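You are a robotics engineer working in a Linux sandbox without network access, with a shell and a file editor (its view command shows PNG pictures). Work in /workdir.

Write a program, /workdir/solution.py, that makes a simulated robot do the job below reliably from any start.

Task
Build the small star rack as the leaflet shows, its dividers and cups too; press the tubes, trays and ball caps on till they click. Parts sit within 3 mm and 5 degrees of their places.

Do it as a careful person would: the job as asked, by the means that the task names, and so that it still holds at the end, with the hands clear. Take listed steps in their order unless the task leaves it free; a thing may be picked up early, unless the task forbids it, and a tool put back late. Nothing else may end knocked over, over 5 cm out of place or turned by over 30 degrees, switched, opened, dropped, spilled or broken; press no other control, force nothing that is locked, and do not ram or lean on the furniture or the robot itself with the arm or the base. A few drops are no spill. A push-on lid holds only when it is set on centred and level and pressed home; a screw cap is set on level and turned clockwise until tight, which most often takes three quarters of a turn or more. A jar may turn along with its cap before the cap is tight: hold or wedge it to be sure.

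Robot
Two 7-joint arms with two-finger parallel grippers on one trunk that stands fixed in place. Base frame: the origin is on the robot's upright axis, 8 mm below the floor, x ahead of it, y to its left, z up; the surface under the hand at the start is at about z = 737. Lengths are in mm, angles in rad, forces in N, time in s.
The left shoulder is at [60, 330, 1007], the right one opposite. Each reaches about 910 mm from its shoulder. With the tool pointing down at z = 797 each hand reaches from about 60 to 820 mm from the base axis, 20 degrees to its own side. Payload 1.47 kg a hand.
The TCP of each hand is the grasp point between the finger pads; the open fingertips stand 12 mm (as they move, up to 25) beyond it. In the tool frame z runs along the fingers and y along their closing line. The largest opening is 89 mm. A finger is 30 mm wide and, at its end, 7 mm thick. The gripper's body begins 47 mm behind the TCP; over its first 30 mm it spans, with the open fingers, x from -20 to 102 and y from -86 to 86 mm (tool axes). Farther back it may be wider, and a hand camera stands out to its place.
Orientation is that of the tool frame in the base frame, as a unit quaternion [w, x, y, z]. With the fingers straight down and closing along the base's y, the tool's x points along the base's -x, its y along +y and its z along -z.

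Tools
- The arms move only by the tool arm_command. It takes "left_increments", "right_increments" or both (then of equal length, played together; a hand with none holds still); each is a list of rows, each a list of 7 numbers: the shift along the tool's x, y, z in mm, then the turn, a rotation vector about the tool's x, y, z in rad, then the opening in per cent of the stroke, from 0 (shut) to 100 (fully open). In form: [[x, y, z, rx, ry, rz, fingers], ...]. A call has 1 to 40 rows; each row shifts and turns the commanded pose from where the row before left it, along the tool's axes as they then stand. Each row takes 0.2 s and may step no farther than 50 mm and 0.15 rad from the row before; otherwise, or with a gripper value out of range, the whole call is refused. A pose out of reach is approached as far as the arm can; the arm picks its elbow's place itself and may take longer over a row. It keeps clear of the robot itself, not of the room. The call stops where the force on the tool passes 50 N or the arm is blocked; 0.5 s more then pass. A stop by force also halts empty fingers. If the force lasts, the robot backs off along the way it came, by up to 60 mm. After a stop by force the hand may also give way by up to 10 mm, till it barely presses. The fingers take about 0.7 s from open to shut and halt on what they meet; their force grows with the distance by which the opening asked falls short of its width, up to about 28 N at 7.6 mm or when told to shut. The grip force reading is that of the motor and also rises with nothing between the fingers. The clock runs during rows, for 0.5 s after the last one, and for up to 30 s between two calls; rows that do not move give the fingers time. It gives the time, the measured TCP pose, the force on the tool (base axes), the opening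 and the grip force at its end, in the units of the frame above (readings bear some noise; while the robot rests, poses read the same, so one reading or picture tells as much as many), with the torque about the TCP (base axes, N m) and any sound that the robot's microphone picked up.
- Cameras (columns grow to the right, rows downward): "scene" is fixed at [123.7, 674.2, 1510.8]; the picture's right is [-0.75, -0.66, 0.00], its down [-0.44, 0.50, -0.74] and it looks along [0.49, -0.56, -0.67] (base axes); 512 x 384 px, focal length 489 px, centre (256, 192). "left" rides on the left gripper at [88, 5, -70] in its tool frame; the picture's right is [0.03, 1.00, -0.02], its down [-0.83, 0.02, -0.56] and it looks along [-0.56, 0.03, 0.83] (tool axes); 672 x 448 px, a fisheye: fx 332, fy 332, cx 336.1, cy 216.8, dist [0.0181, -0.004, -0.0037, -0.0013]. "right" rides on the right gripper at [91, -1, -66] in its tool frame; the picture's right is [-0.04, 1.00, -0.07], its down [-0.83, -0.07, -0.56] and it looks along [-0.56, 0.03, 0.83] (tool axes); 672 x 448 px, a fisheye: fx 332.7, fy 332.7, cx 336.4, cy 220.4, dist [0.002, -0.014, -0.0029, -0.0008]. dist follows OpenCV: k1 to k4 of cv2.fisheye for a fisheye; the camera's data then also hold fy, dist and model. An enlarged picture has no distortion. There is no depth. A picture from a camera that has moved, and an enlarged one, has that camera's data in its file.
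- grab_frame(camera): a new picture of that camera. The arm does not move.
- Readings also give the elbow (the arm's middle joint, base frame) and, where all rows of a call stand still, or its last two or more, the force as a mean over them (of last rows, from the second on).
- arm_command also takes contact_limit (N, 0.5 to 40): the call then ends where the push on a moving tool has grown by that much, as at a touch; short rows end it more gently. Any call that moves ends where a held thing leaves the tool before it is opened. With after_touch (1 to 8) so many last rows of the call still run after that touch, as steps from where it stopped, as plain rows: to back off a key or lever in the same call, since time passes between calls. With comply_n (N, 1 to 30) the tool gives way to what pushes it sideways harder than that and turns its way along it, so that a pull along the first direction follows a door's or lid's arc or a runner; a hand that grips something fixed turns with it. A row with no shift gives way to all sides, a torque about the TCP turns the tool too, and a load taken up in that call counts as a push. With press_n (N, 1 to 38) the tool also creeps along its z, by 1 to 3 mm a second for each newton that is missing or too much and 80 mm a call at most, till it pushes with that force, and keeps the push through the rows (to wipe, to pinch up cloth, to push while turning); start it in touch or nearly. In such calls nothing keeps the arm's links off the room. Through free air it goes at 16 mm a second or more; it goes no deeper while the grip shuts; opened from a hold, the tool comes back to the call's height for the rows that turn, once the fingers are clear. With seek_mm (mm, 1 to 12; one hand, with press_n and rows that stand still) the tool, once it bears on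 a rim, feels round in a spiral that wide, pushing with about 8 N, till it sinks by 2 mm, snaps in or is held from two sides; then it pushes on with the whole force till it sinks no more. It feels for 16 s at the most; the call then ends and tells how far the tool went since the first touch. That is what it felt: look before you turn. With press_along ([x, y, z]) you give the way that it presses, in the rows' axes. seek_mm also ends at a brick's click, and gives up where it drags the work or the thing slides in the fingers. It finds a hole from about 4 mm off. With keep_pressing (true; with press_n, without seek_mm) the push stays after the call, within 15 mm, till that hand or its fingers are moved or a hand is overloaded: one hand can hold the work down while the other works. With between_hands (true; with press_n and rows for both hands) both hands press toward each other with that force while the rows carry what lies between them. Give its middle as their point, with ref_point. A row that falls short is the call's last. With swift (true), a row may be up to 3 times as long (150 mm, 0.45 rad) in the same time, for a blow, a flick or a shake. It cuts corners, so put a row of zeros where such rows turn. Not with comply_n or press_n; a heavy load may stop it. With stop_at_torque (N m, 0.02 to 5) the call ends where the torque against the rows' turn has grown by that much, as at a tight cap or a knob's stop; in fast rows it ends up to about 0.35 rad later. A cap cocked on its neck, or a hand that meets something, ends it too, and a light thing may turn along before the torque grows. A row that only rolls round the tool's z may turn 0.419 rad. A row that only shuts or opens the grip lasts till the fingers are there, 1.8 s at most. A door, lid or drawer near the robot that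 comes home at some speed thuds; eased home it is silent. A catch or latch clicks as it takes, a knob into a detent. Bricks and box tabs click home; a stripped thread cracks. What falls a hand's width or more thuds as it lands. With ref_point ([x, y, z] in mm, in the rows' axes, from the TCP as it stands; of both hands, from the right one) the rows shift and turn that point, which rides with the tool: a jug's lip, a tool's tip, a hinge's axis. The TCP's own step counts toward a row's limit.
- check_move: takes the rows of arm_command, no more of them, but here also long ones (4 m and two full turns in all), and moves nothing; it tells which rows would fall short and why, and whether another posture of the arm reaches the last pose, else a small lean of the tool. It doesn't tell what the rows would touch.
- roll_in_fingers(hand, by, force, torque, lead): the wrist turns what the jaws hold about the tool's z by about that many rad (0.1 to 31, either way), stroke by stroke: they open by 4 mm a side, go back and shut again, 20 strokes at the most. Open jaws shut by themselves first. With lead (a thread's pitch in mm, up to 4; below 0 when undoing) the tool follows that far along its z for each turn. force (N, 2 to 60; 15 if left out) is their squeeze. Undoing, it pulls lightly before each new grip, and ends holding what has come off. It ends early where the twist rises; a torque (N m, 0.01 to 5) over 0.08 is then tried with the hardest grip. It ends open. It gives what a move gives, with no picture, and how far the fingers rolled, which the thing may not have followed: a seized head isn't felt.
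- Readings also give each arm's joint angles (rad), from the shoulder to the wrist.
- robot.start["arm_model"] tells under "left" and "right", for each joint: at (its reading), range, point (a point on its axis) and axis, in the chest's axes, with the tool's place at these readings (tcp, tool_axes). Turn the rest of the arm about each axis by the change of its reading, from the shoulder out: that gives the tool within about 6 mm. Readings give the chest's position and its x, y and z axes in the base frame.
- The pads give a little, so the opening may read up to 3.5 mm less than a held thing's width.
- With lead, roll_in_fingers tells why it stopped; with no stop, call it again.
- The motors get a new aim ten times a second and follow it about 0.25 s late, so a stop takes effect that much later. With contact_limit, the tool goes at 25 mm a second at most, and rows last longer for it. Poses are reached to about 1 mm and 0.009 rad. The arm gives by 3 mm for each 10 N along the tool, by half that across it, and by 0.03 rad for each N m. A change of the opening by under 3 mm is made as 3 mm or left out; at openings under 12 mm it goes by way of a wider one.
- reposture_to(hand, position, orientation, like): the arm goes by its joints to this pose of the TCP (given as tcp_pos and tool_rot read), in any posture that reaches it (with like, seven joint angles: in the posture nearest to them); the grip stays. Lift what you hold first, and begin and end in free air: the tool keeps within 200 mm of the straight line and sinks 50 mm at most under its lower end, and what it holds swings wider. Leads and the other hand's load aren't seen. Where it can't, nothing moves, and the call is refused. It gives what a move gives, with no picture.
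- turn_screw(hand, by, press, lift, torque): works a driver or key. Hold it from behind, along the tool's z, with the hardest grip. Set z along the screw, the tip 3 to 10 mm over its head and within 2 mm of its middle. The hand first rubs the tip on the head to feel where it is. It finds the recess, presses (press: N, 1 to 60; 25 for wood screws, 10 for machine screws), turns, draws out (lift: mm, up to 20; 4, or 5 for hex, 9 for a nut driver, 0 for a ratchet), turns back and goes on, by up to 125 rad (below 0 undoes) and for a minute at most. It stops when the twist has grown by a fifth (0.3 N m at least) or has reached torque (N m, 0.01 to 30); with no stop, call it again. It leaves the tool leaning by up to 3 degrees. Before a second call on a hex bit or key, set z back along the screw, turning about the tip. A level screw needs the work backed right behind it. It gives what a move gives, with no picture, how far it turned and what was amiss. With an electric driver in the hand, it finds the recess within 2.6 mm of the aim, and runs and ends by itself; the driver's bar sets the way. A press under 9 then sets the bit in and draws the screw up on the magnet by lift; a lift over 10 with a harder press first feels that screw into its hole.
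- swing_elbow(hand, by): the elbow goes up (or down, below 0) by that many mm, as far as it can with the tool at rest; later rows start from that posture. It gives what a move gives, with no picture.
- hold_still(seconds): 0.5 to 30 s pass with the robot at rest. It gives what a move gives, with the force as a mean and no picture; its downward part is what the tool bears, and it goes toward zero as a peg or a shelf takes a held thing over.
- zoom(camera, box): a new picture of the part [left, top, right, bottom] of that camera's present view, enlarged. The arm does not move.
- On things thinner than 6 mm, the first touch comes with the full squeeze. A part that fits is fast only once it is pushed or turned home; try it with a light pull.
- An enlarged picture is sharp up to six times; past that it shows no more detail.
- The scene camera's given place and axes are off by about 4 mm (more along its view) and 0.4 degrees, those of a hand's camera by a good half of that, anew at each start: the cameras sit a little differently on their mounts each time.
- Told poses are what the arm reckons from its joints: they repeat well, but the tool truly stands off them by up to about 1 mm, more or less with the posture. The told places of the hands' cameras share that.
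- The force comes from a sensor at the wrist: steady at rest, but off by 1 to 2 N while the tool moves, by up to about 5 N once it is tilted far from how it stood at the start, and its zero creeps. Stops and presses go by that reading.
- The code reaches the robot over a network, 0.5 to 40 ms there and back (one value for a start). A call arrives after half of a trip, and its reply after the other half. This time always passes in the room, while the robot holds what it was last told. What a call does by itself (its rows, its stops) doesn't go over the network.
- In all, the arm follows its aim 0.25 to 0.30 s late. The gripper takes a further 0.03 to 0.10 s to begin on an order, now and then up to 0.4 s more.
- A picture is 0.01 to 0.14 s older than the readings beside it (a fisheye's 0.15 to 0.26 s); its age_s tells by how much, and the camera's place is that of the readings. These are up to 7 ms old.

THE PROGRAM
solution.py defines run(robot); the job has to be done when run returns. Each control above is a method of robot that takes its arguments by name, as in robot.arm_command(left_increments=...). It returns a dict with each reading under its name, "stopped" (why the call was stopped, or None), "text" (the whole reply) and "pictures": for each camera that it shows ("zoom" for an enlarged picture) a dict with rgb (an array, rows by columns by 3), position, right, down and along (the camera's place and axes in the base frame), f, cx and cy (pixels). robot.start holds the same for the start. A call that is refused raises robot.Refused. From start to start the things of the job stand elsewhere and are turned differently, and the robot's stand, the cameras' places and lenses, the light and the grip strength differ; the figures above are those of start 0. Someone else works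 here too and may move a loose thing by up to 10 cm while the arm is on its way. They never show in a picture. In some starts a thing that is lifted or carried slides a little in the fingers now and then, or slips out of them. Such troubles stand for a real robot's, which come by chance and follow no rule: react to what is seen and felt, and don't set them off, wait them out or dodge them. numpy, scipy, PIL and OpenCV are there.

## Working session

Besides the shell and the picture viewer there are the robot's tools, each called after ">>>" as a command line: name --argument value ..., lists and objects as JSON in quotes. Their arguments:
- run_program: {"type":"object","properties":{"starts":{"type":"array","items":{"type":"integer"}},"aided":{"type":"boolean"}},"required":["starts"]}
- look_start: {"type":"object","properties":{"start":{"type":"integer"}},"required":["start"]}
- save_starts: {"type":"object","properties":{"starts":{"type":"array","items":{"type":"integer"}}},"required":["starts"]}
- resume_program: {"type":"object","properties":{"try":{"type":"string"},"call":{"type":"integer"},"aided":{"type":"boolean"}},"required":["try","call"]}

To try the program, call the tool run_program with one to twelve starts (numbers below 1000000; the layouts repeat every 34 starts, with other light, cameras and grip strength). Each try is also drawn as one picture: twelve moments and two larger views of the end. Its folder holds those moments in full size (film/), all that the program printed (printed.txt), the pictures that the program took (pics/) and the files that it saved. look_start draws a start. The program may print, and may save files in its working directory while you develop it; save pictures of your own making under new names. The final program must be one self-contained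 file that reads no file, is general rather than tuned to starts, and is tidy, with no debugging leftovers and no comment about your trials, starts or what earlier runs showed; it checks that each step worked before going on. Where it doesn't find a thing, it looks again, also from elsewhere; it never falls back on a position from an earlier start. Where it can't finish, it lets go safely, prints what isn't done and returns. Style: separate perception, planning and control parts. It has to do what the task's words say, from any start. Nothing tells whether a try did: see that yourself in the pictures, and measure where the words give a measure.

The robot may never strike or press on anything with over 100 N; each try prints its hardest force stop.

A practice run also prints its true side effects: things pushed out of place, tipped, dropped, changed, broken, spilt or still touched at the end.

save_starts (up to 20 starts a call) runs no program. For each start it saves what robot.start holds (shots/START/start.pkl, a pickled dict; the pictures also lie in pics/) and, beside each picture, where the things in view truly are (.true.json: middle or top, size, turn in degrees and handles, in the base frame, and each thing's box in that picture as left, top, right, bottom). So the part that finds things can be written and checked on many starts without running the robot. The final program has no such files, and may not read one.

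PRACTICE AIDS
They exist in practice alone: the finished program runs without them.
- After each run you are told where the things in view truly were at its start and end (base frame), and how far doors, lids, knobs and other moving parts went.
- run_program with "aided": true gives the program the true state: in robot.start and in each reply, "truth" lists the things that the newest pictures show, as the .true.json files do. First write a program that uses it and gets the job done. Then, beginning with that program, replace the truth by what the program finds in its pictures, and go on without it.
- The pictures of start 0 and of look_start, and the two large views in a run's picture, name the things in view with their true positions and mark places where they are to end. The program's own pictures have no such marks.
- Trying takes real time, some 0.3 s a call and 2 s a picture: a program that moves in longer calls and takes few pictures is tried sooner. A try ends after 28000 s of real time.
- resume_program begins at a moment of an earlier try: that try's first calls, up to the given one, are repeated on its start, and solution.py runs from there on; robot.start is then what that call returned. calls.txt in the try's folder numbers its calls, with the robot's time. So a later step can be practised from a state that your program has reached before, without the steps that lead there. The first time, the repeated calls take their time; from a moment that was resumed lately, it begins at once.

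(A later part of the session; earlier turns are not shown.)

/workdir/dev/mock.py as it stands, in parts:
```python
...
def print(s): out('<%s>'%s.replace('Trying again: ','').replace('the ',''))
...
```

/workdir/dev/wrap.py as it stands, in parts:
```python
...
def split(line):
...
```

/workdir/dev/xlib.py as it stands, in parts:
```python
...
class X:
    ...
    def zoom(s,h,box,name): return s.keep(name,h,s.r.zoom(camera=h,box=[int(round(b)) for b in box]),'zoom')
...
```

>>> run_program --starts '[20,21,22,23,24,25,26,27,28,29]'

```text
start 20: the program ran to its end; ended at 1466 s after 978 calls; force stops 0; side effects: none; picture: runs/042_start20/film.png
truly, at the start (base frame, mm): pink star tray middle [480.0, -13.0, 776.0], turned -101.0 degrees; purple divider middle [334.0, 34.0, 767.0], turned 150.0 degrees; purple divider middle [290.0, 54.0, 767.0], turned -177.0 degrees; purple divider middle [333.0, -75.0, 767.0], turned -4.0 degrees; purple divider middle [297.0, -96.0, 767.0], turned -177.0 degrees; purple hanging cup middle [298.0, 289.0, 769.0], turned 13.0 degrees; purple hanging cup middle [314.0, -312.0, 769.0], turned -161.0 degrees; yellow star tray middle [595.0, -330.0, 772.0], turned -64.0 degrees; orange star tray middle [511.0, 253.0, 776.0], turned -94.0 degrees; white tube middle [404.0, -375.0, 781.0], turned 116.0 degrees; white tube middle [360.0, 210.0, 781.0], turned -24.0 degrees; white tube middle [399.0, -201.0, 781.0], turned 166.0 degrees; white tube middle [373.0, -318.0, 781.0], turned 9.0 degrees; blue tube middle [352.0, 302.0, 781.0], turned 41.0 degrees; blue tube middle [377.0, 164.0, 781.0], turned -178.0 degrees; blue tube middle [349.0, 339.0, 781.0], turned 163.0 degrees
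truly, at the end (base frame, mm): pink star tray middle [494.0, 98.0, 776.0], turned -100.0 degrees; purple divider middle [487.0, 58.0, 783.0], turned 80.0 degrees; purple divider middle [494.0, 98.0, 889.0], turned 80.0 degrees; purple divider middle [501.0, 137.0, 783.0], turned 80.0 degrees; purple divider middle [494.0, 98.0, 996.0], turned -100.0 degrees; purple hanging cup middle [512.0, 201.0, 985.0], turned 80.0 degrees; purple hanging cup middle [475.0, -6.0, 985.0], turned -100.0 degrees; yellow star tray middle [494.0, 98.0, 882.0], turned -100.0 degrees; orange star tray middle [494.0, 98.0, 988.0], turned -100.0 degrees; white tube middle [537.0, 0.0, 829.0], turned 146.0 degrees; white tube middle [419.0, 22.0, 829.0], turned 20.0 degrees; white tube middle [450.0, 195.0, 829.0], turned -164.0 degrees; white tube middle [568.0, 173.0, 829.0], turned -36.0 degrees; blue tube middle [537.0, 0.0, 935.0], turned -148.0 degrees; blue tube middle [568.0, 173.0, 935.0], turned 167.0 degrees; blue tube middle [450.0, 195.0, 935.0], turned 103.0 degrees
Trying again: the purple divider is not in the right hand.
Trying again: the purple divider is not in the right hand.
Trying again: the purple divider is hard to get at.
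Trying again: the purple cup can't be put down as it is held.
Trying again: the purple cup does not lie as it seemed to.
The rack is built.

start 21: the program ran to its end; ended at 1132 s after 804 calls; force stops 0; side effects: none; picture: runs/042_start21/film.png
truly, at the start (base frame, mm): pink star tray middle [536.0, 18.0, 772.0], turned -90.0 degrees; purple divider middle [328.0, 47.0, 763.0], turned -165.0 degrees; purple divider middle [297.0, 45.0, 763.0], turned 5.0 degrees; purple divider middle [361.0, -125.0, 763.0], turned 4.0 degrees; purple divider middle [309.0, -105.0, 763.0], turned -175.0 degrees; purple hanging cup middle [292.0, 287.0, 765.0], turned -48.0 degrees; purple hanging cup middle [287.0, -286.0, 765.0], turned 16.0 degrees; yellow star tray middle [634.0, -272.0, 768.0], turned -32.0 degrees; orange star tray middle [498.0, 238.0, 772.0], turned 105.0 degrees; white tube middle [433.0, -257.0, 777.0], turned 70.0 degrees; white tube middle [396.0, -214.0, 777.0], turned -103.0 degrees; white tube middle [349.0, 278.0, 777.0], turned -128.0 degrees; white tube middle [436.0, -314.0, 777.0], turned 101.0 degrees; blue tube middle [356.0, 204.0, 777.0], turned 48.0 degrees; blue tube middle [357.0, 167.0, 777.0], turned -59.0 degrees; blue tube middle [352.0, 339.0, 777.0], turned 94.0 degrees
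truly, at the end (base frame, mm): pink star tray middle [516.0, -8.0, 772.0], turned -85.0 degrees; purple divider middle [516.0, -9.0, 885.0], turned -85.0 degrees; purple divider middle [516.0, -8.0, 991.0], turned 95.0 degrees; purple divider middle [519.0, -48.0, 779.0], turned -85.0 degrees; purple divider middle [513.0, 32.0, 779.0], turned 95.0 degrees; purple hanging cup middle [506.0, 97.0, 981.0], turned 95.0 degrees; purple hanging cup middle [524.0, -113.0, 981.0], turned -85.0 degrees; yellow star tray middle [516.0, -8.0, 878.0], turned 95.0 degrees; orange star tray middle [516.0, -8.0, 984.0], turned 95.0 degrees; white tube middle [464.0, -101.0, 825.0], turned 85.0 degrees; white tube middle [449.0, 75.0, 825.0], turned -73.0 degrees; white tube middle [568.0, 85.0, 825.0], turned -141.0 degrees; white tube middle [583.0, -91.0, 825.0], turned 130.0 degrees; blue tube middle [464.0, -101.0, 931.0], turned 138.0 degrees; blue tube middle [568.0, 85.0, 931.0], turned -59.0 degrees; blue tube middle [448.0, 74.0, 931.0], turned 49.0 degrees
The rack is built.

start 22: the program ran to its end; ended at 948 s after 718 calls; force stops 0; side effects: none; picture: runs/042_start22/film.png
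truly, at the start (base frame, mm): pink star tray middle [538.0, 117.0, 769.0], turned -74.0 degrees; purple divider middle [388.0, 190.0, 760.0], turned -177.0 degrees; purple divider middle [333.0, 198.0, 760.0], turned -153.0 degrees; purple divider middle [397.0, 41.0, 760.0], turned -177.0 degrees; purple divider middle [336.0, 46.0, 760.0], turned 35.0 degrees; purple hanging cup middle [323.0, 424.0, 762.0], turned 10.0 degrees; purple hanging cup middle [363.0, -284.0, 762.0], turned 69.0 degrees; yellow star tray middle [540.0, 482.0, 765.0], turned -160.0 degrees; orange star tray middle [668.0, -92.0, 765.0], turned 97.0 degrees; white tube middle [446.0, -139.0, 774.0], turned 75.0 degrees; white tube middle [405.0, 387.0, 774.0], turned -157.0 degrees; white tube middle [435.0, 413.0, 774.0], turned -142.0 degrees; white tube middle [418.0, -79.0, 774.0], turned 146.0 degrees; blue tube middle [393.0, 465.0, 774.0], turned -73.0 degrees; blue tube middle [444.0, -241.0, 774.0], turned -49.0 degrees; blue tube middle [441.0, -191.0, 774.0], turned 38.0 degrees
truly, at the end (base frame, mm): pink star tray middle [510.0, 65.0, 769.0], turned -102.0 degrees; purple divider middle [502.0, 25.0, 776.0], turned -102.0 degrees; purple divider middle [510.0, 65.0, 989.0], turned -102.0 degrees; purple divider middle [518.0, 104.0, 776.0], turned -102.0 degrees; purple divider middle [510.0, 65.0, 883.0], turned 78.0 degrees; purple hanging cup middle [531.0, 168.0, 979.0], turned 79.0 degrees; purple hanging cup middle [488.0, -38.0, 979.0], turned -101.0 degrees; yellow star tray middle [510.0, 65.0, 875.0], turned -102.0 degrees; orange star tray middle [510.0, 65.0, 981.0], turned 79.0 degrees; white tube middle [551.0, -33.0, 822.0], turned 104.0 degrees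; white tube middle [587.0, 139.0, 822.0], turned -171.0 degrees; white tube middle [434.0, -9.0, 822.0], turned 146.0 degrees; blue tube middle [551.0, -33.0, 928.0], turned -34.0 degrees; blue tube middle [434.0, -9.0, 928.0], turned 53.0 degrees; blue tube middle [586.0, 139.0, 928.0], turned 46.0 degrees; white ball cap middle [586.0, 139.0, 1013.0], turned 53.0 degrees
The rack is built.

start 23: the program ran to its end; ended at 1124 s after 782 calls; force stops 0; side effects: none; picture: runs/042_start23/film.png
truly, at the start (base frame, mm): pink star tray middle [485.0, 49.0, 765.0], turned 64.0 degrees; purple divider middle [335.0, 120.0, 757.0], turned -175.0 degrees; purple divider middle [299.0, 123.0, 757.0], turned -175.0 degrees; purple divider middle [356.0, -13.0, 757.0], turned -144.0 degrees; purple divider middle [312.0, -26.0, 757.0], turned -175.0 degrees; purple hanging cup middle [273.0, 363.0, 758.0], turned 176.0 degrees; purple hanging cup middle [302.0, -280.0, 758.0], turned 87.0 degrees; yellow star tray middle [584.0, -190.0, 765.0], turned 141.0 degrees; orange star tray middle [482.0, 330.0, 765.0], turned -89.0 degrees; white tube middle [392.0, 226.0, 770.0], turned 53.0 degrees; white tube middle [355.0, 308.0, 770.0], turned -161.0 degrees; white tube middle [420.0, -271.0, 770.0], turned -96.0 degrees; white tube middle [378.0, 386.0, 770.0], turned 33.0 degrees; blue tube middle [428.0, -129.0, 770.0], turned 21.0 degrees; blue tube middle [429.0, -166.0, 770.0], turned -32.0 degrees; blue tube middle [431.0, -228.0, 770.0], turned -13.0 degrees
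truly, at the end (base frame, mm): pink star tray middle [516.0, 50.0, 765.0], turned 64.0 degrees; purple divider middle [517.0, 50.0, 879.0], turned -116.0 degrees; purple divider middle [516.0, 51.0, 985.0], turned 64.0 degrees; purple divider middle [498.0, 14.0, 773.0], turned -116.0 degrees; purple divider middle [534.0, 86.0, 773.0], turned -116.0 degrees; purple hanging cup middle [563.0, 145.0, 975.0], turned 64.0 degrees; purple hanging cup middle [470.0, -44.0, 975.0], turned -116.0 degrees; yellow star tray middle [516.0, 50.0, 871.0], turned 64.0 degrees; orange star tray middle [516.0, 50.0, 977.0], turned -116.0 degrees; white tube middle [609.0, 103.0, 818.0], turned 68.0 degrees; white tube middle [532.0, -55.0, 818.0], turned -67.0 degrees; white tube middle [424.0, -3.0, 818.0], turned -25.0 degrees; blue tube middle [609.0, 103.0, 924.0], turned 51.0 degrees; blue tube middle [424.0, -3.0, 924.0], turned -17.0 degrees; blue tube middle [532.0, -55.0, 924.0], turned 2.0 degrees; blue tube middle [501.0, 155.0, 924.0], turned -77.0 degrees
Trying again: the rack is not where it was.
The rack is built.

start 24: the program ran to its end; ended at 1177 s after 837 calls; force stops 0; side effects: none; picture: runs/042_start24/film.png
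truly, at the start (base frame, mm): pink star tray middle [583.0, 82.0, 760.0], turned 45.0 degrees; purple divider middle [394.0, 277.0, 751.0], turned 17.0 degrees; purple divider middle [357.0, 274.0, 751.0], turned 174.0 degrees; purple divider middle [396.0, 137.0, 751.0], turned 175.0 degrees; purple divider middle [332.0, 125.0, 751.0], turned 176.0 degrees; purple hanging cup middle [371.0, 524.0, 753.0], turned 94.0 degrees; purple hanging cup middle [296.0, -68.0, 753.0], turned 47.0 degrees; yellow star tray middle [586.0, 482.0, 760.0], turned -80.0 degrees; orange star tray middle [584.0, -149.0, 756.0], turned -6.0 degrees; white tube middle [392.0, 2.0, 765.0], turned 167.0 degrees; white tube middle [452.0, 375.0, 765.0], turned -70.0 degrees; white tube middle [465.0, 482.0, 765.0], turned 12.0 degrees; white tube middle [420.0, -41.0, 765.0], turned -52.0 degrees; blue tube middle [447.0, 453.0, 765.0], turned 42.0 degrees; blue tube middle [459.0, 526.0, 765.0], turned 69.0 degrees; blue tube middle [403.0, -84.0, 765.0], turned -78.0 degrees
truly, at the end (base frame, mm): pink star tray middle [552.0, 46.0, 760.0], turned 86.0 degrees; purple divider middle [552.0, 46.0, 873.0], turned -94.0 degrees; purple divider middle [552.0, 47.0, 980.0], turned 86.0 degrees; purple divider middle [549.0, 6.0, 767.0], turned -94.0 degrees; purple divider middle [555.0, 86.0, 767.0], turned -94.0 degrees; purple hanging cup middle [560.0, 151.0, 969.0], turned 86.0 degrees; purple hanging cup middle [545.0, -59.0, 969.0], turned -94.0 degrees; yellow star tray middle [552.0, 46.0, 866.0], turned -94.0 degrees; orange star tray middle [552.0, 46.0, 972.0], turned 86.0 degrees; white tube middle [605.0, -46.0, 813.0], turned -73.0 degrees; white tube middle [618.0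, 130.0, 813.0], turned -100.0 degrees; white tube middle [498.0, 138.0, 813.0], turned -32.0 degrees; white tube middle [486.0, -37.0, 813.0], turned -52.0 degrees; blue tube middle [618.0, 130.0, 919.0], turned 11.0 degrees; blue tube middle [486.0, -37.0, 919.0], turned 9.0 degrees; blue tube middle [498.0, 138.0, 919.0], turned -48.0 degrees
Trying again: the purple cup is not in the right hand.
The rack is built.

start 25: the program ran to its end; ended at 1108 s after 821 calls; force stops 0; side effects: none; picture: runs/042_start25/film.png
truly, at the start (base frame, mm): pink star tray middle [609.0, 44.0, 760.0], turned 141.0 degrees; purple divider middle [452.0, 159.0, 752.0], turned 176.0 degrees; purple divider middle [421.0, 139.0, 752.0], turned 174.0 degrees; purple divider middle [469.0, 7.0, 752.0], turned -133.0 degrees; purple divider middle [426.0, 6.0, 752.0], turned 35.0 degrees; purple hanging cup middle [427.0, 402.0, 753.0], turned -167.0 degrees; purple hanging cup middle [437.0, -256.0, 753.0], turned 64.0 degrees; yellow star tray middle [644.0, 424.0, 756.0], turned -80.0 degrees; orange star tray middle [639.0, -321.0, 756.0], turned -16.0 degrees; white tube middle [499.0, 292.0, 765.0], turned -134.0 degrees; white tube middle [481.0, 319.0, 765.0], turned -150.0 degrees; white tube middle [529.0, -214.0, 765.0], turned -148.0 degrees; white tube middle [502.0, 406.0, 765.0], turned -51.0 degrees; blue tube middle [526.0, -119.0, 765.0], turned 36.0 degrees; blue tube middle [531.0, -147.0, 765.0], turned 75.0 degrees; blue tube middle [491.0, 358.0, 765.0], turned -135.0 degrees
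truly, at the end (base frame, mm): pink star tray middle [596.0, 36.0, 760.0], turned 92.0 degrees; purple divider middle [596.0, 36.0, 874.0], turned 92.0 degrees; purple divider middle [596.0, 36.0, 980.0], turned 92.0 degrees; purple divider middle [598.0, -4.0, 768.0], turned -88.0 degrees; purple divider middle [595.0, 76.0, 768.0], turned 92.0 degrees; purple hanging cup middle [593.0, 142.0, 970.0], turned 92.0 degrees; purple hanging cup middle [599.0, -69.0, 970.0], turned -88.0 degrees; yellow star tray middle [596.0, 36.0, 866.0], turned -88.0 degrees; orange star tray middle [596.0, 36.0, 973.0], turned 92.0 degrees; white tube middle [653.0, 126.0, 813.0], turned -149.0 degrees; white tube middle [538.0, -54.0, 813.0], turned 164.0 degrees; white tube middle [658.0, -50.0, 813.0], turned 122.0 degrees; blue tube middle [533.0, 122.0, 919.0], turned -9.0 degrees; blue tube middle [658.0, -50.0, 919.0], turned 24.0 degrees; blue tube middle [653.0, 126.0, 919.0], turned -61.0 degrees; blue tube middle [538.0, -54.0, 919.0], turned -76.0 degrees
The rack is built.

start 26: the program ran to its end; ended at 997 s after 713 calls; force stops 0; side effects: none; picture: runs/042_start26/film.png
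truly, at the start (base frame, mm): pink star tray middle [601.0, 73.0, 776.0], turned -8.0 degrees; purple divider middle [411.0, 178.0, 768.0], turned 1.0 degrees; purple divider middle [364.0, 150.0, 768.0], turned 150.0 degrees; purple divider middle [406.0, 12.0, 768.0], turned -165.0 degrees; purple divider middle [377.0, 0.0, 768.0], turned -159.0 degrees; purple hanging cup middle [347.0, 392.0, 769.0], turned 21.0 degrees; purple hanging cup middle [403.0, -260.0, 769.0], turned 54.0 degrees; yellow star tray middle [664.0, -120.0, 772.0], turned -20.0 degrees; orange star tray middle [584.0, 357.0, 776.0], turned 95.0 degrees; white tube middle [471.0, -146.0, 781.0], turned -55.0 degrees; white tube middle [453.0, 325.0, 781.0], turned 100.0 degrees; white tube middle [469.0, -214.0, 781.0], turned -94.0 degrees; white tube middle [487.0, -122.0, 781.0], turned 127.0 degrees; blue tube middle [427.0, 407.0, 781.0], turned -66.0 degrees; blue tube middle [416.0, 280.0, 781.0], turned -78.0 degrees; blue tube middle [504.0, -262.0, 781.0], turned -126.0 degrees
truly, at the end (base frame, mm): pink star tray middle [531.0, 69.0, 776.0], turned 66.0 degrees; purple divider middle [531.0, 69.0, 996.0], turned 65.0 degrees; purple divider middle [531.0, 69.0, 890.0], turned 65.0 degrees; purple divider middle [515.0, 33.0, 784.0], turned -115.0 degrees; purple divider middle [548.0, 106.0, 784.0], turned -114.0 degrees; purple hanging cup middle [575.0, 165.0, 986.0], turned 65.0 degrees; purple hanging cup middle [487.0, -27.0, 986.0], turned -115.0 degrees; yellow star tray middle [531.0, 69.0, 882.0], turned 65.0 degrees; orange star tray middle [531.0, 69.0, 988.0], turned 65.0 degrees; white tube middle [440.0, 14.0, 829.0], turned -40.0 degrees; white tube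 middle [513.0, 174.0, 829.0], turned 85.0 degrees; white tube middle [550.0, -36.0, 829.0], turned -79.0 degrees; white tube middle [623.0, 124.0, 829.0], turned 157.0 degrees; blue tube middle [440.0, 14.0, 935.0], turned -111.0 degrees; blue tube middle [513.0, 174.0, 935.0], turned -94.0 degrees; blue tube middle [550.0, -36.0, 935.0], turned -110.0 degrees
Trying again: the white cap is not in the right hand.
The rack is built.

start 27: the program ran to its end; ended at 1209 s after 881 calls; force stops 0; side effects: none; picture: runs/042_start27/film.png
truly, at the start (base frame, mm): pink star tray middle [527.0, -29.0, 764.0], turned -170.0 degrees; purple divider middle [340.0, 105.0, 755.0], turned -177.0 degrees; purple divider middle [303.0, 95.0, 755.0], turned 179.0 degrees; purple divider middle [347.0, -45.0, 755.0], turned -177.0 degrees; purple divider middle [303.0, -36.0, 755.0], turned 175.0 degrees; purple hanging cup middle [275.0, 291.0, 757.0], turned -90.0 degrees; purple hanging cup middle [284.0, -168.0, 757.0], turned 40.0 degrees; yellow star tray middle [495.0, 367.0, 764.0], turned 106.0 degrees; orange star tray middle [517.0, -326.0, 760.0], turned -118.0 degrees; white tube middle [417.0, -289.0, 769.0], turned 15.0 degrees; white tube middle [354.0, 281.0, 769.0], turned 76.0 degrees; white tube middle [348.0, 381.0, 769.0], turned 125.0 degrees; white tube middle [390.0, 211.0, 769.0], turned -85.0 degrees; blue tube middle [370.0, 311.0, 769.0], turned 125.0 degrees; blue tube middle [380.0, -215.0, 769.0], turned -141.0 degrees; blue tube middle [389.0, -282.0, 769.0], turned -91.0 degrees
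truly, at the end (base frame, mm): pink star tray middle [515.0, 3.0, 764.0], turned -87.0 degrees; purple divider middle [517.0, -37.0, 771.0], turned 93.0 degrees; purple divider middle [513.0, 43.0, 771.0], turned -87.0 degrees; purple divider middle [515.0, 3.0, 877.0], turned 93.0 degrees; purple divider middle [515.0, 3.0, 984.0], turned 93.0 degrees; purple hanging cup middle [509.0, 108.0, 973.0], turned 93.0 degrees; purple hanging cup middle [520.0, -102.0, 973.0], turned -87.0 degrees; yellow star tray middle [515.0, 3.0, 870.0], turned 93.0 degrees; orange star tray middle [515.0, 3.0, 976.0], turned -87.0 degrees; white tube middle [579.0, -81.0, 817.0], turned 31.0 degrees; white tube middle [459.0, -88.0, 817.0], turned 30.0 degrees; white tube middle [570.0, 94.0, 817.0], turned 125.0 degrees; white tube middle [450.0, 88.0, 817.0], turned -99.0 degrees; blue tube middle [569.0, 94.0, 923.0], turned 156.0 degrees; blue tube middle [450.0, 88.0, 923.0], turned -111.0 degrees; blue tube middle [460.0, -88.0, 923.0], turned -76.0 degrees
Trying again: the pink tray is not in the right hand.
Trying again: the white cap is not in the left hand.
The rack is built.

start 28: the program ran to its end; ended at 1247 s after 871 calls; force stops 0; side effects: none; picture: runs/042_start28/film.png
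truly, at the start (base frame, mm): pink star tray middle [648.0, 25.0, 778.0], turned -77.0 degrees; purple divider middle [513.0, 103.0, 769.0], turned 173.0 degrees; purple divider middle [463.0, 110.0, 769.0], turned 173.0 degrees; purple divider middle [493.0, -46.0, 769.0], turned 173.0 degrees; purple divider middle [452.0, -63.0, 769.0], turned -173.0 degrees; purple hanging cup middle [492.0, 348.0, 771.0], turned 130.0 degrees; purple hanging cup middle [448.0, -228.0, 771.0], turned -25.0 degrees; yellow star tray middle [695.0, 285.0, 778.0], turned -116.0 degrees; orange star tray middle [674.0, -292.0, 774.0], turned 164.0 degrees; white tube middle [545.0, 218.0, 783.0], turned -49.0 degrees; white tube middle [480.0, -323.0, 783.0], turned -170.0 degrees; white tube middle [597.0, 315.0, 783.0], turned 18.0 degrees; white tube middle [578.0, 349.0, 783.0], turned 145.0 degrees; blue tube middle [507.0, -152.0, 783.0], turned -108.0 degrees; blue tube middle [500.0, -205.0, 783.0], turned 148.0 degrees; blue tube middle [493.0, -273.0, 783.0], turned -83.0 degrees
truly, at the end (base frame, mm): pink star tray middle [612.0, -37.0, 778.0], turned -77.0 degrees; purple divider middle [603.0, 2.0, 785.0], turned 103.0 degrees; purple divider middle [612.0, -38.0, 891.0], turned 103.0 degrees; purple divider middle [621.0, -76.0, 785.0], turned 103.0 degrees; purple divider middle [612.0, -38.0, 998.0], turned -77.0 degrees; purple hanging cup middle [589.0, 66.0, 987.0], turned 103.0 degrees; purple hanging cup middle [635.0, -140.0, 987.0], turned -77.0 degrees; yellow star tray middle [612.0, -37.0, 884.0], turned 103.0 degrees; orange star tray middle [612.0, -37.0, 990.0], turned 103.0 degrees; white tube middle [573.0, -136.0, 831.0], turned -124.0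 degrees; white tube middle [690.0, -110.0, 831.0], turned 161.0 degrees; white tube middle [651.0, 62.0, 831.0], turned 18.0 degrees; white tube middle [534.0, 35.0, 831.0], turned 101.0 degrees; blue tube middle [651.0, 62.0, 937.0], turned -92.0 degrees; blue tube middle [573.0, -136.0, 937.0], turned 148.0 degrees; blue tube middle [690.0, -110.0, 937.0], turned 173.0 degrees
Trying again: the pink tray does not lie as it seemed to.
Trying again: the white cap is not in the left hand.
The rack is built.

start 29: the program ran to its end; ended at 1319 s after 991 calls; force stops 0; side effects: none; picture: runs/042_start29/film.png
truly, at the start (base frame, mm): pink star tray middle [513.0, -23.0, 770.0], turned 179.0 degrees; purple divider middle [370.0, 159.0, 761.0], turned 30.0 degrees; purple divider middle [325.0, 167.0, 761.0], turned -176.0 degrees; purple divider middle [363.0, 34.0, 761.0], turned 173.0 degrees; purple divider middle [313.0, 11.0, 761.0], turned 177.0 degrees; purple hanging cup middle [329.0, 446.0, 763.0], turned -123.0 degrees; purple hanging cup middle [287.0, -217.0, 763.0], turned -64.0 degrees; yellow star tray middle [562.0, -289.0, 766.0], turned -135.0 degrees; orange star tray middle [530.0, 359.0, 770.0], turned -112.0 degrees; white tube middle [402.0, 279.0, 775.0], turned 97.0 degrees; white tube middle [388.0, -276.0, 775.0], turned -153.0 degrees; white tube middle [415.0, 362.0, 775.0], turned -141.0 degrees; white tube middle [399.0, -98.0, 775.0], turned -46.0 degrees; blue tube middle [401.0, 428.0, 775.0], turned 48.0 degrees; blue tube middle [398.0, -177.0, 775.0], turned -139.0 degrees; blue tube middle [400.0, -222.0, 775.0], turned -36.0 degrees
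truly, at the end (base frame, mm): pink star tray middle [530.0, 25.0, 770.0], turned 89.0 degrees; purple divider middle [530.0, 25.0, 883.0], turned 89.0 degrees; purple divider middle [530.0, 24.0, 990.0], turned 89.0 degrees; purple divider middle [530.0, 64.0, 777.0], turned 89.0 degrees; purple divider middle [529.0, -16.0, 777.0], turned 89.0 degrees; purple hanging cup middle [531.0, 130.0, 979.0], turned 89.0 degrees; purple hanging cup middle [529.0, -81.0, 979.0], turned -91.0 degrees; yellow star tray middle [530.0, 25.0, 876.0], turned -91.0 degrees; orange star tray middle [530.0, 25.0, 982.0], turned -91.0 degrees; white tube middle [469.0, -63.0, 823.0], turned 52.0 degrees; white tube middle [471.0, 113.0, 823.0], turned -107.0 degrees; white tube middle [591.0, 112.0, 823.0], turned -171.0 degrees; white tube middle [589.0, -64.0, 823.0], turned -45.0 degrees; blue tube middle [471.0, 113.0, 929.0], turned 5.0 degrees; blue tube middle [469.0, -63.0, 929.0], turned -122.0 degrees; blue tube middle [589.0, -64.0, 929.0], turned -21.0 degrees
Trying again: the left arm can't get the purple divider loose.
Trying again: the purple cup does not lie as it seemed to.
The rack is built.
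```

```bash
cd /workdir && cp solution.py tmp/sol_042.py; ls runs/042_start20 runs/042_start20/film; ls runs/042_start20/pics | head -12; ls runs/042_start20/pics | tail -8; sed -n '1,3p;200,203p' runs/042_start20/calls.txt | cut -c1-200; python -c "
from PIL import Image
print(Image.open('runs/042_start20/film.png').size); import glob; print(Image.open(sorted(glob.glob('runs/042_start20/film/*'))[-1]).size)"
```

```text
runs/042_start20:
calls.txt
film
film.png
pics
printed.txt
solution.py

runs/042_start20/film:
00_0s.png
01_40s.png
02_114s.png
03_162s.png
04_230s.png
05_340s.png
06_525s.png
07_722s.png
08_947s.png
09_1111s.png
10_1300s.png
11_1466s.png
000_left.json
000_left.png
000_right.json
000_right.png
000_scene.json
000_scene.png
007_left.json
007_left.png
010_left.json
010_left.png
014_left.json
014_left.png
982_zoom.json
982_zoom.png
988_left.json
988_left.png
991_left.json
991_left.png
994_left.json
994_left.png
1 8.7 s arm_command
2 10.8 s reposture_to
3 10.8 s check_move
200 349.9 s arm_command
201 351.6 s arm_command
202 352.6 s arm_command
203 355.1 s arm_command
(1280, 1000)
(640, 400)
```

View /workdir/runs/042_start20/film.png

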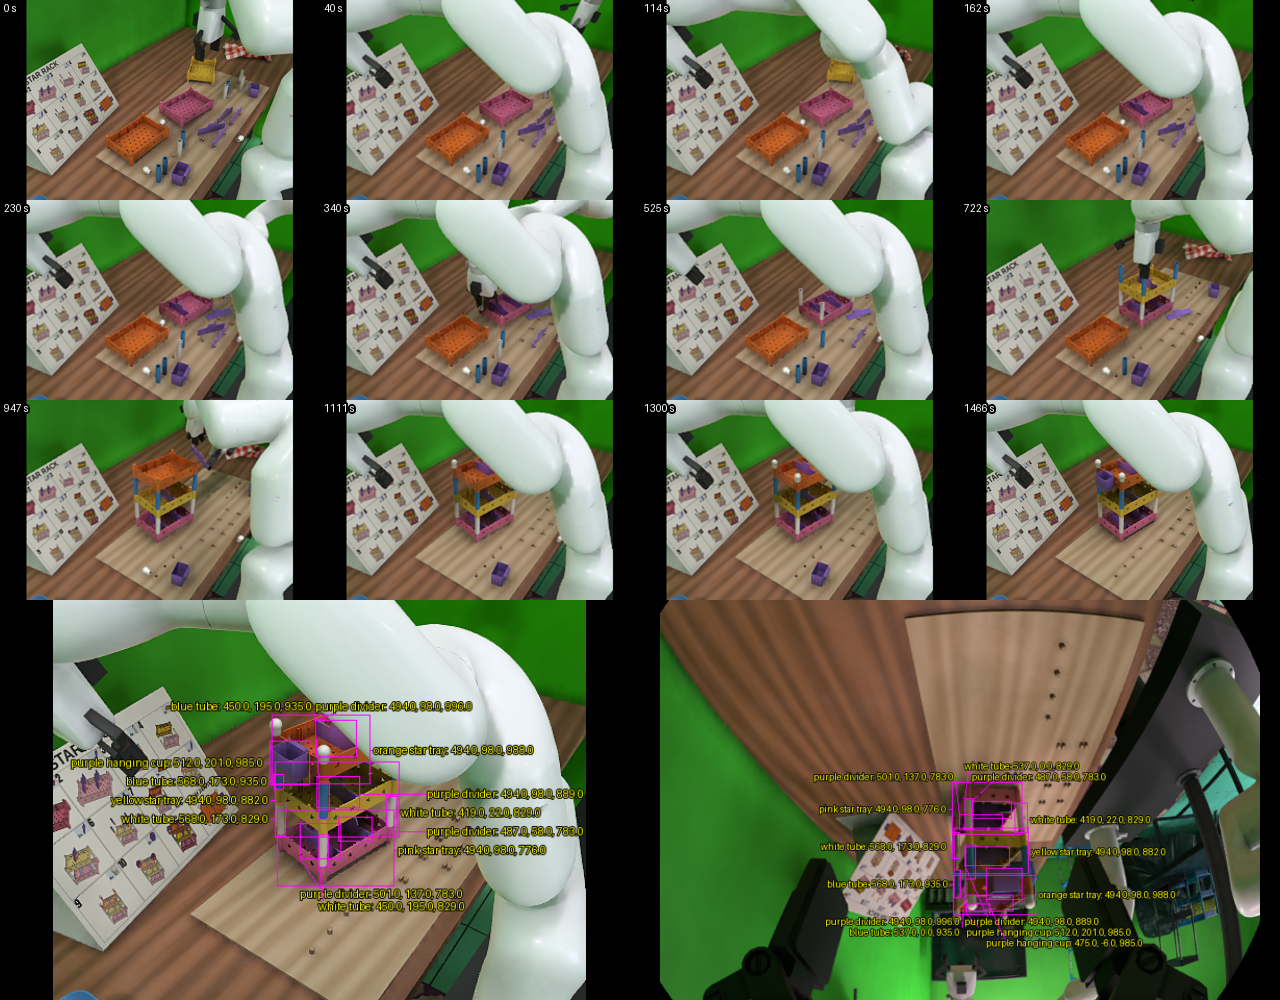

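```bash
cd /workdir && cat > dev/ends.py <<'E'
import sys,glob,cv2,numpy as np
ims=[]
for d in sorted(glob.glob('runs/%03d_start*'%int(sys.argv[1])),key=lambda d:int(d.split('start')[1])):
    fs=sorted(glob.glob(d+'/pics/*zoom.png'),key=lambda f:int(f.split('/')[-1].split('_')[0]))
    im=cv2.resize(cv2.imread(fs[-1]),(300,300),interpolation=cv2.INTER_AREA); cv2.putText(im,d.split('start')[1],(5,20),0,.7,(255,255,255),2); ims.append(im)
ims+=[0*ims[0]]*(-len(ims)%5)
cv2.imwrite('tmp/a.png',np.vstack([np.hstack(ims[k:k+5]) for k in range(0,len(ims),5)]))
ims=[]
for d in ['start0']+sorted(glob.glob('runs/%03d_start*'%int(sys.argv[1])),key=lambda d:int(d.split('start')[1])):
    im=cv2.imread(d+'/pics/000_scene.png')[20:340,:220]; im=cv2.resize(im,None,fx=1.15,fy=1.15,interpolation=cv2.INTER_CUBIC); cv2.putText(im,d.split('start')[1],(5,20),0,.7,(255,255,255),2); ims.append(im)
ims+=[0*ims[0]]*(-len(ims)%6)
cv2.imwrite('tmp/b.png',np.vstack([np.hstack(ims[k:k+6]) for k in range(0,len(ims),6)]))
E
python dev/ends.py 42
```

```text
(no output)
```

View /workdir/tmp/a.png

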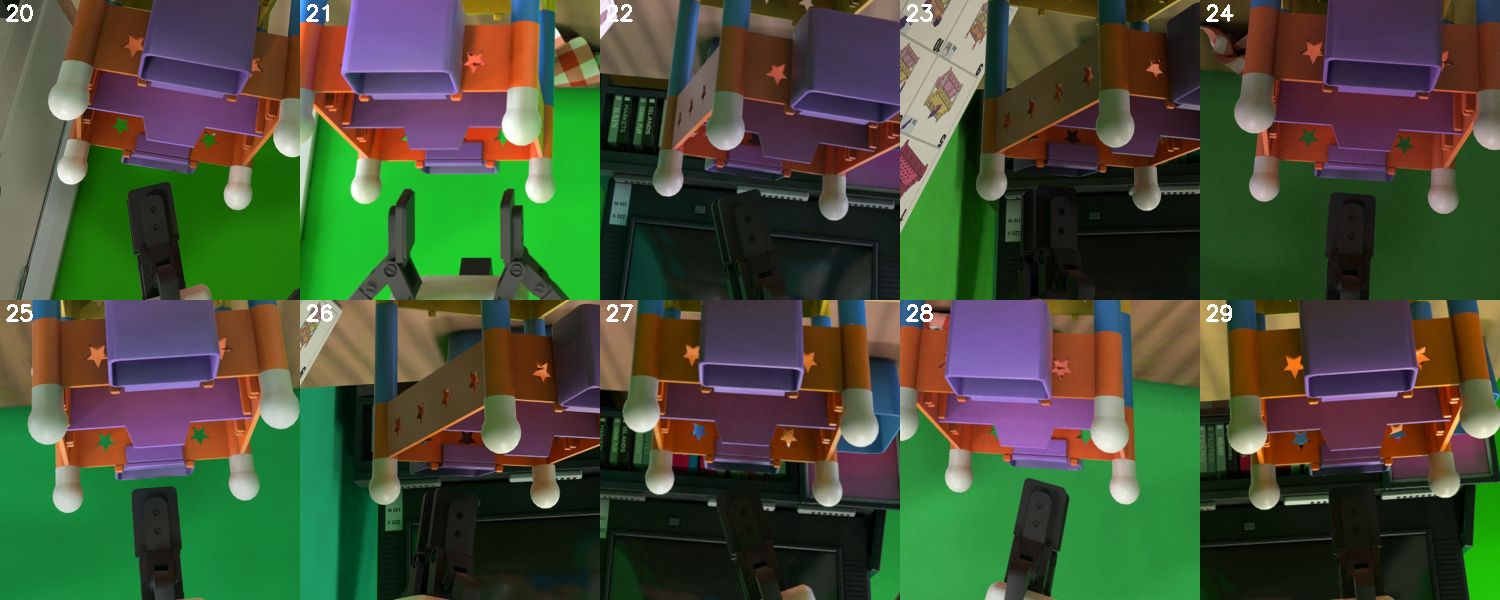

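View /workdir/tmp/b.png

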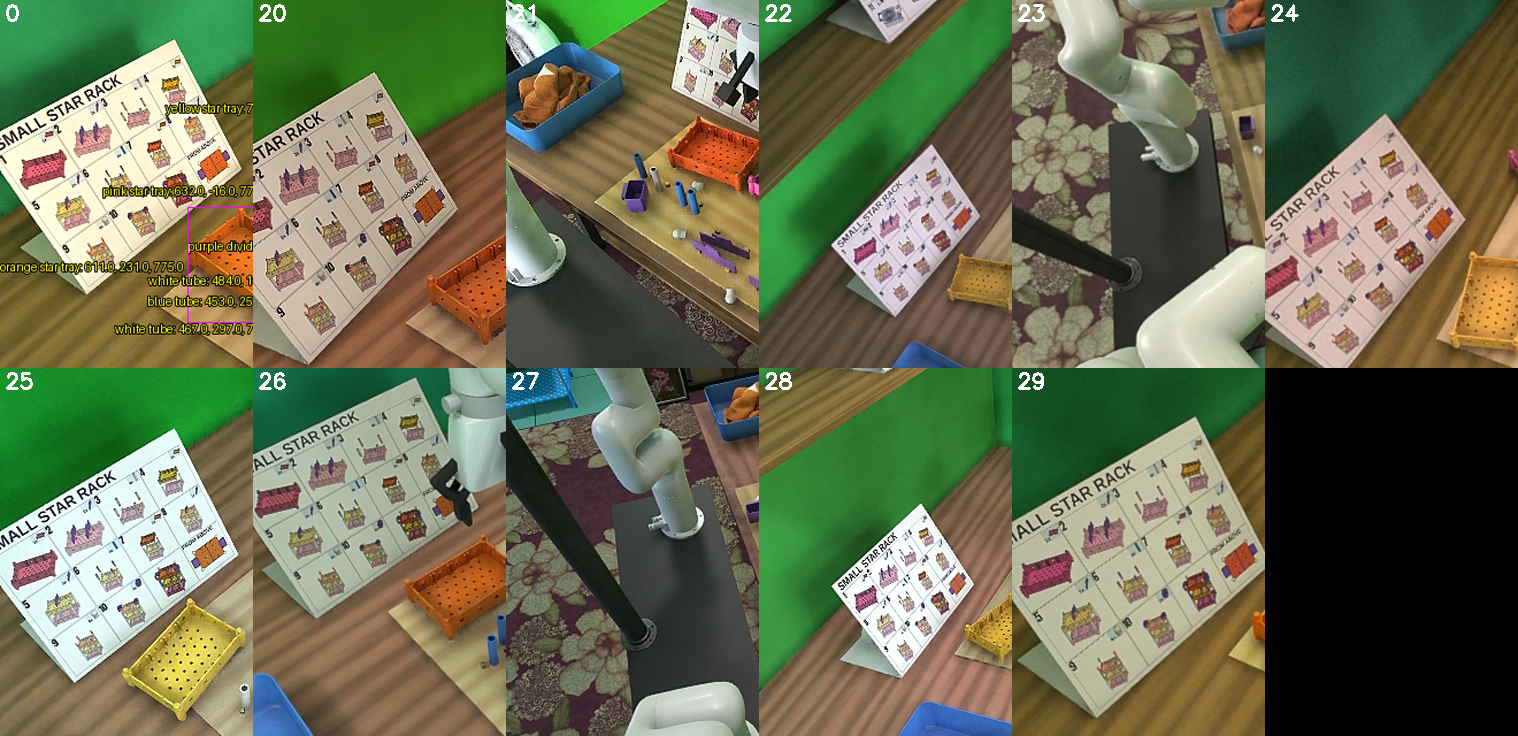

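```bash
cd /workdir && python - <<'E'
import glob,cv2,numpy as np
ims=[]
for s in (21,22,23,26):
    fs=sorted([f for f in glob.glob('runs/042_start%d/pics/*.png'%s) if 'zoom' in f],key=lambda f:int(f.split('/')[-1].split('_')[0]))
    n=int(fs[-1].split('/')[-1].split('_')[0]); f=glob.glob('runs/042_start%d/pics/%03d_*.png'%(s,n-1))[0]
    im=cv2.resize(cv2.imread(f),(375,250),interpolation=cv2.INTER_AREA); cv2.putText(im,str(s),(5,20),0,.7,(255,255,255),2); ims.append(im)
for s in (21,23,27):
    im=cv2.imread('runs/042_start%d/pics/000_scene.png'%s)[:250,137:]; im=im.copy(); cv2.putText(im,str(s),(5,20),0,.7,(255,255,255),2); ims.append(im)
ims.append(0*ims[0])
cv2.imwrite('tmp/a.png',np.vstack([np.hstack(ims[:4]),np.hstack(ims[4:])]))
E
grep -c "no click" runs/042_start*/printed.txt | tr '\n' ' '
```

```text
runs/042_start20/printed.txt:0 runs/042_start21/printed.txt:0 runs/042_start22/printed.txt:0 runs/042_start23/printed.txt:0 runs/042_start24/printed.txt:0 runs/042_start25/printed.txt:0 runs/042_start26/printed.txt:0 runs/042_start27/printed.txt:0 runs/042_start28/printed.txt:0 runs/042_start29/printed.txt:0 
```

View /workdir/tmp/a.png

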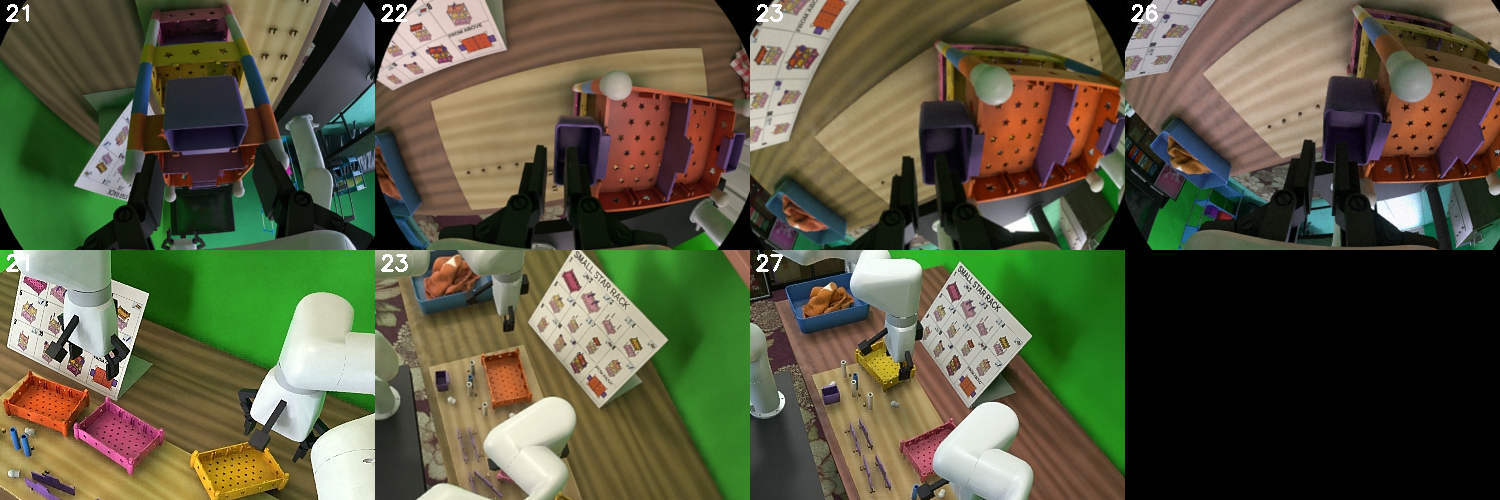

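```bash
cd /workdir && python - <<'E'
import cv2,numpy as np
cv2.imwrite('tmp/a.png',np.vstack([cv2.imread('runs/042_start%d/film.png'%s)[600:] for s in (22,26)]))
E
```

```text
(no output)
```

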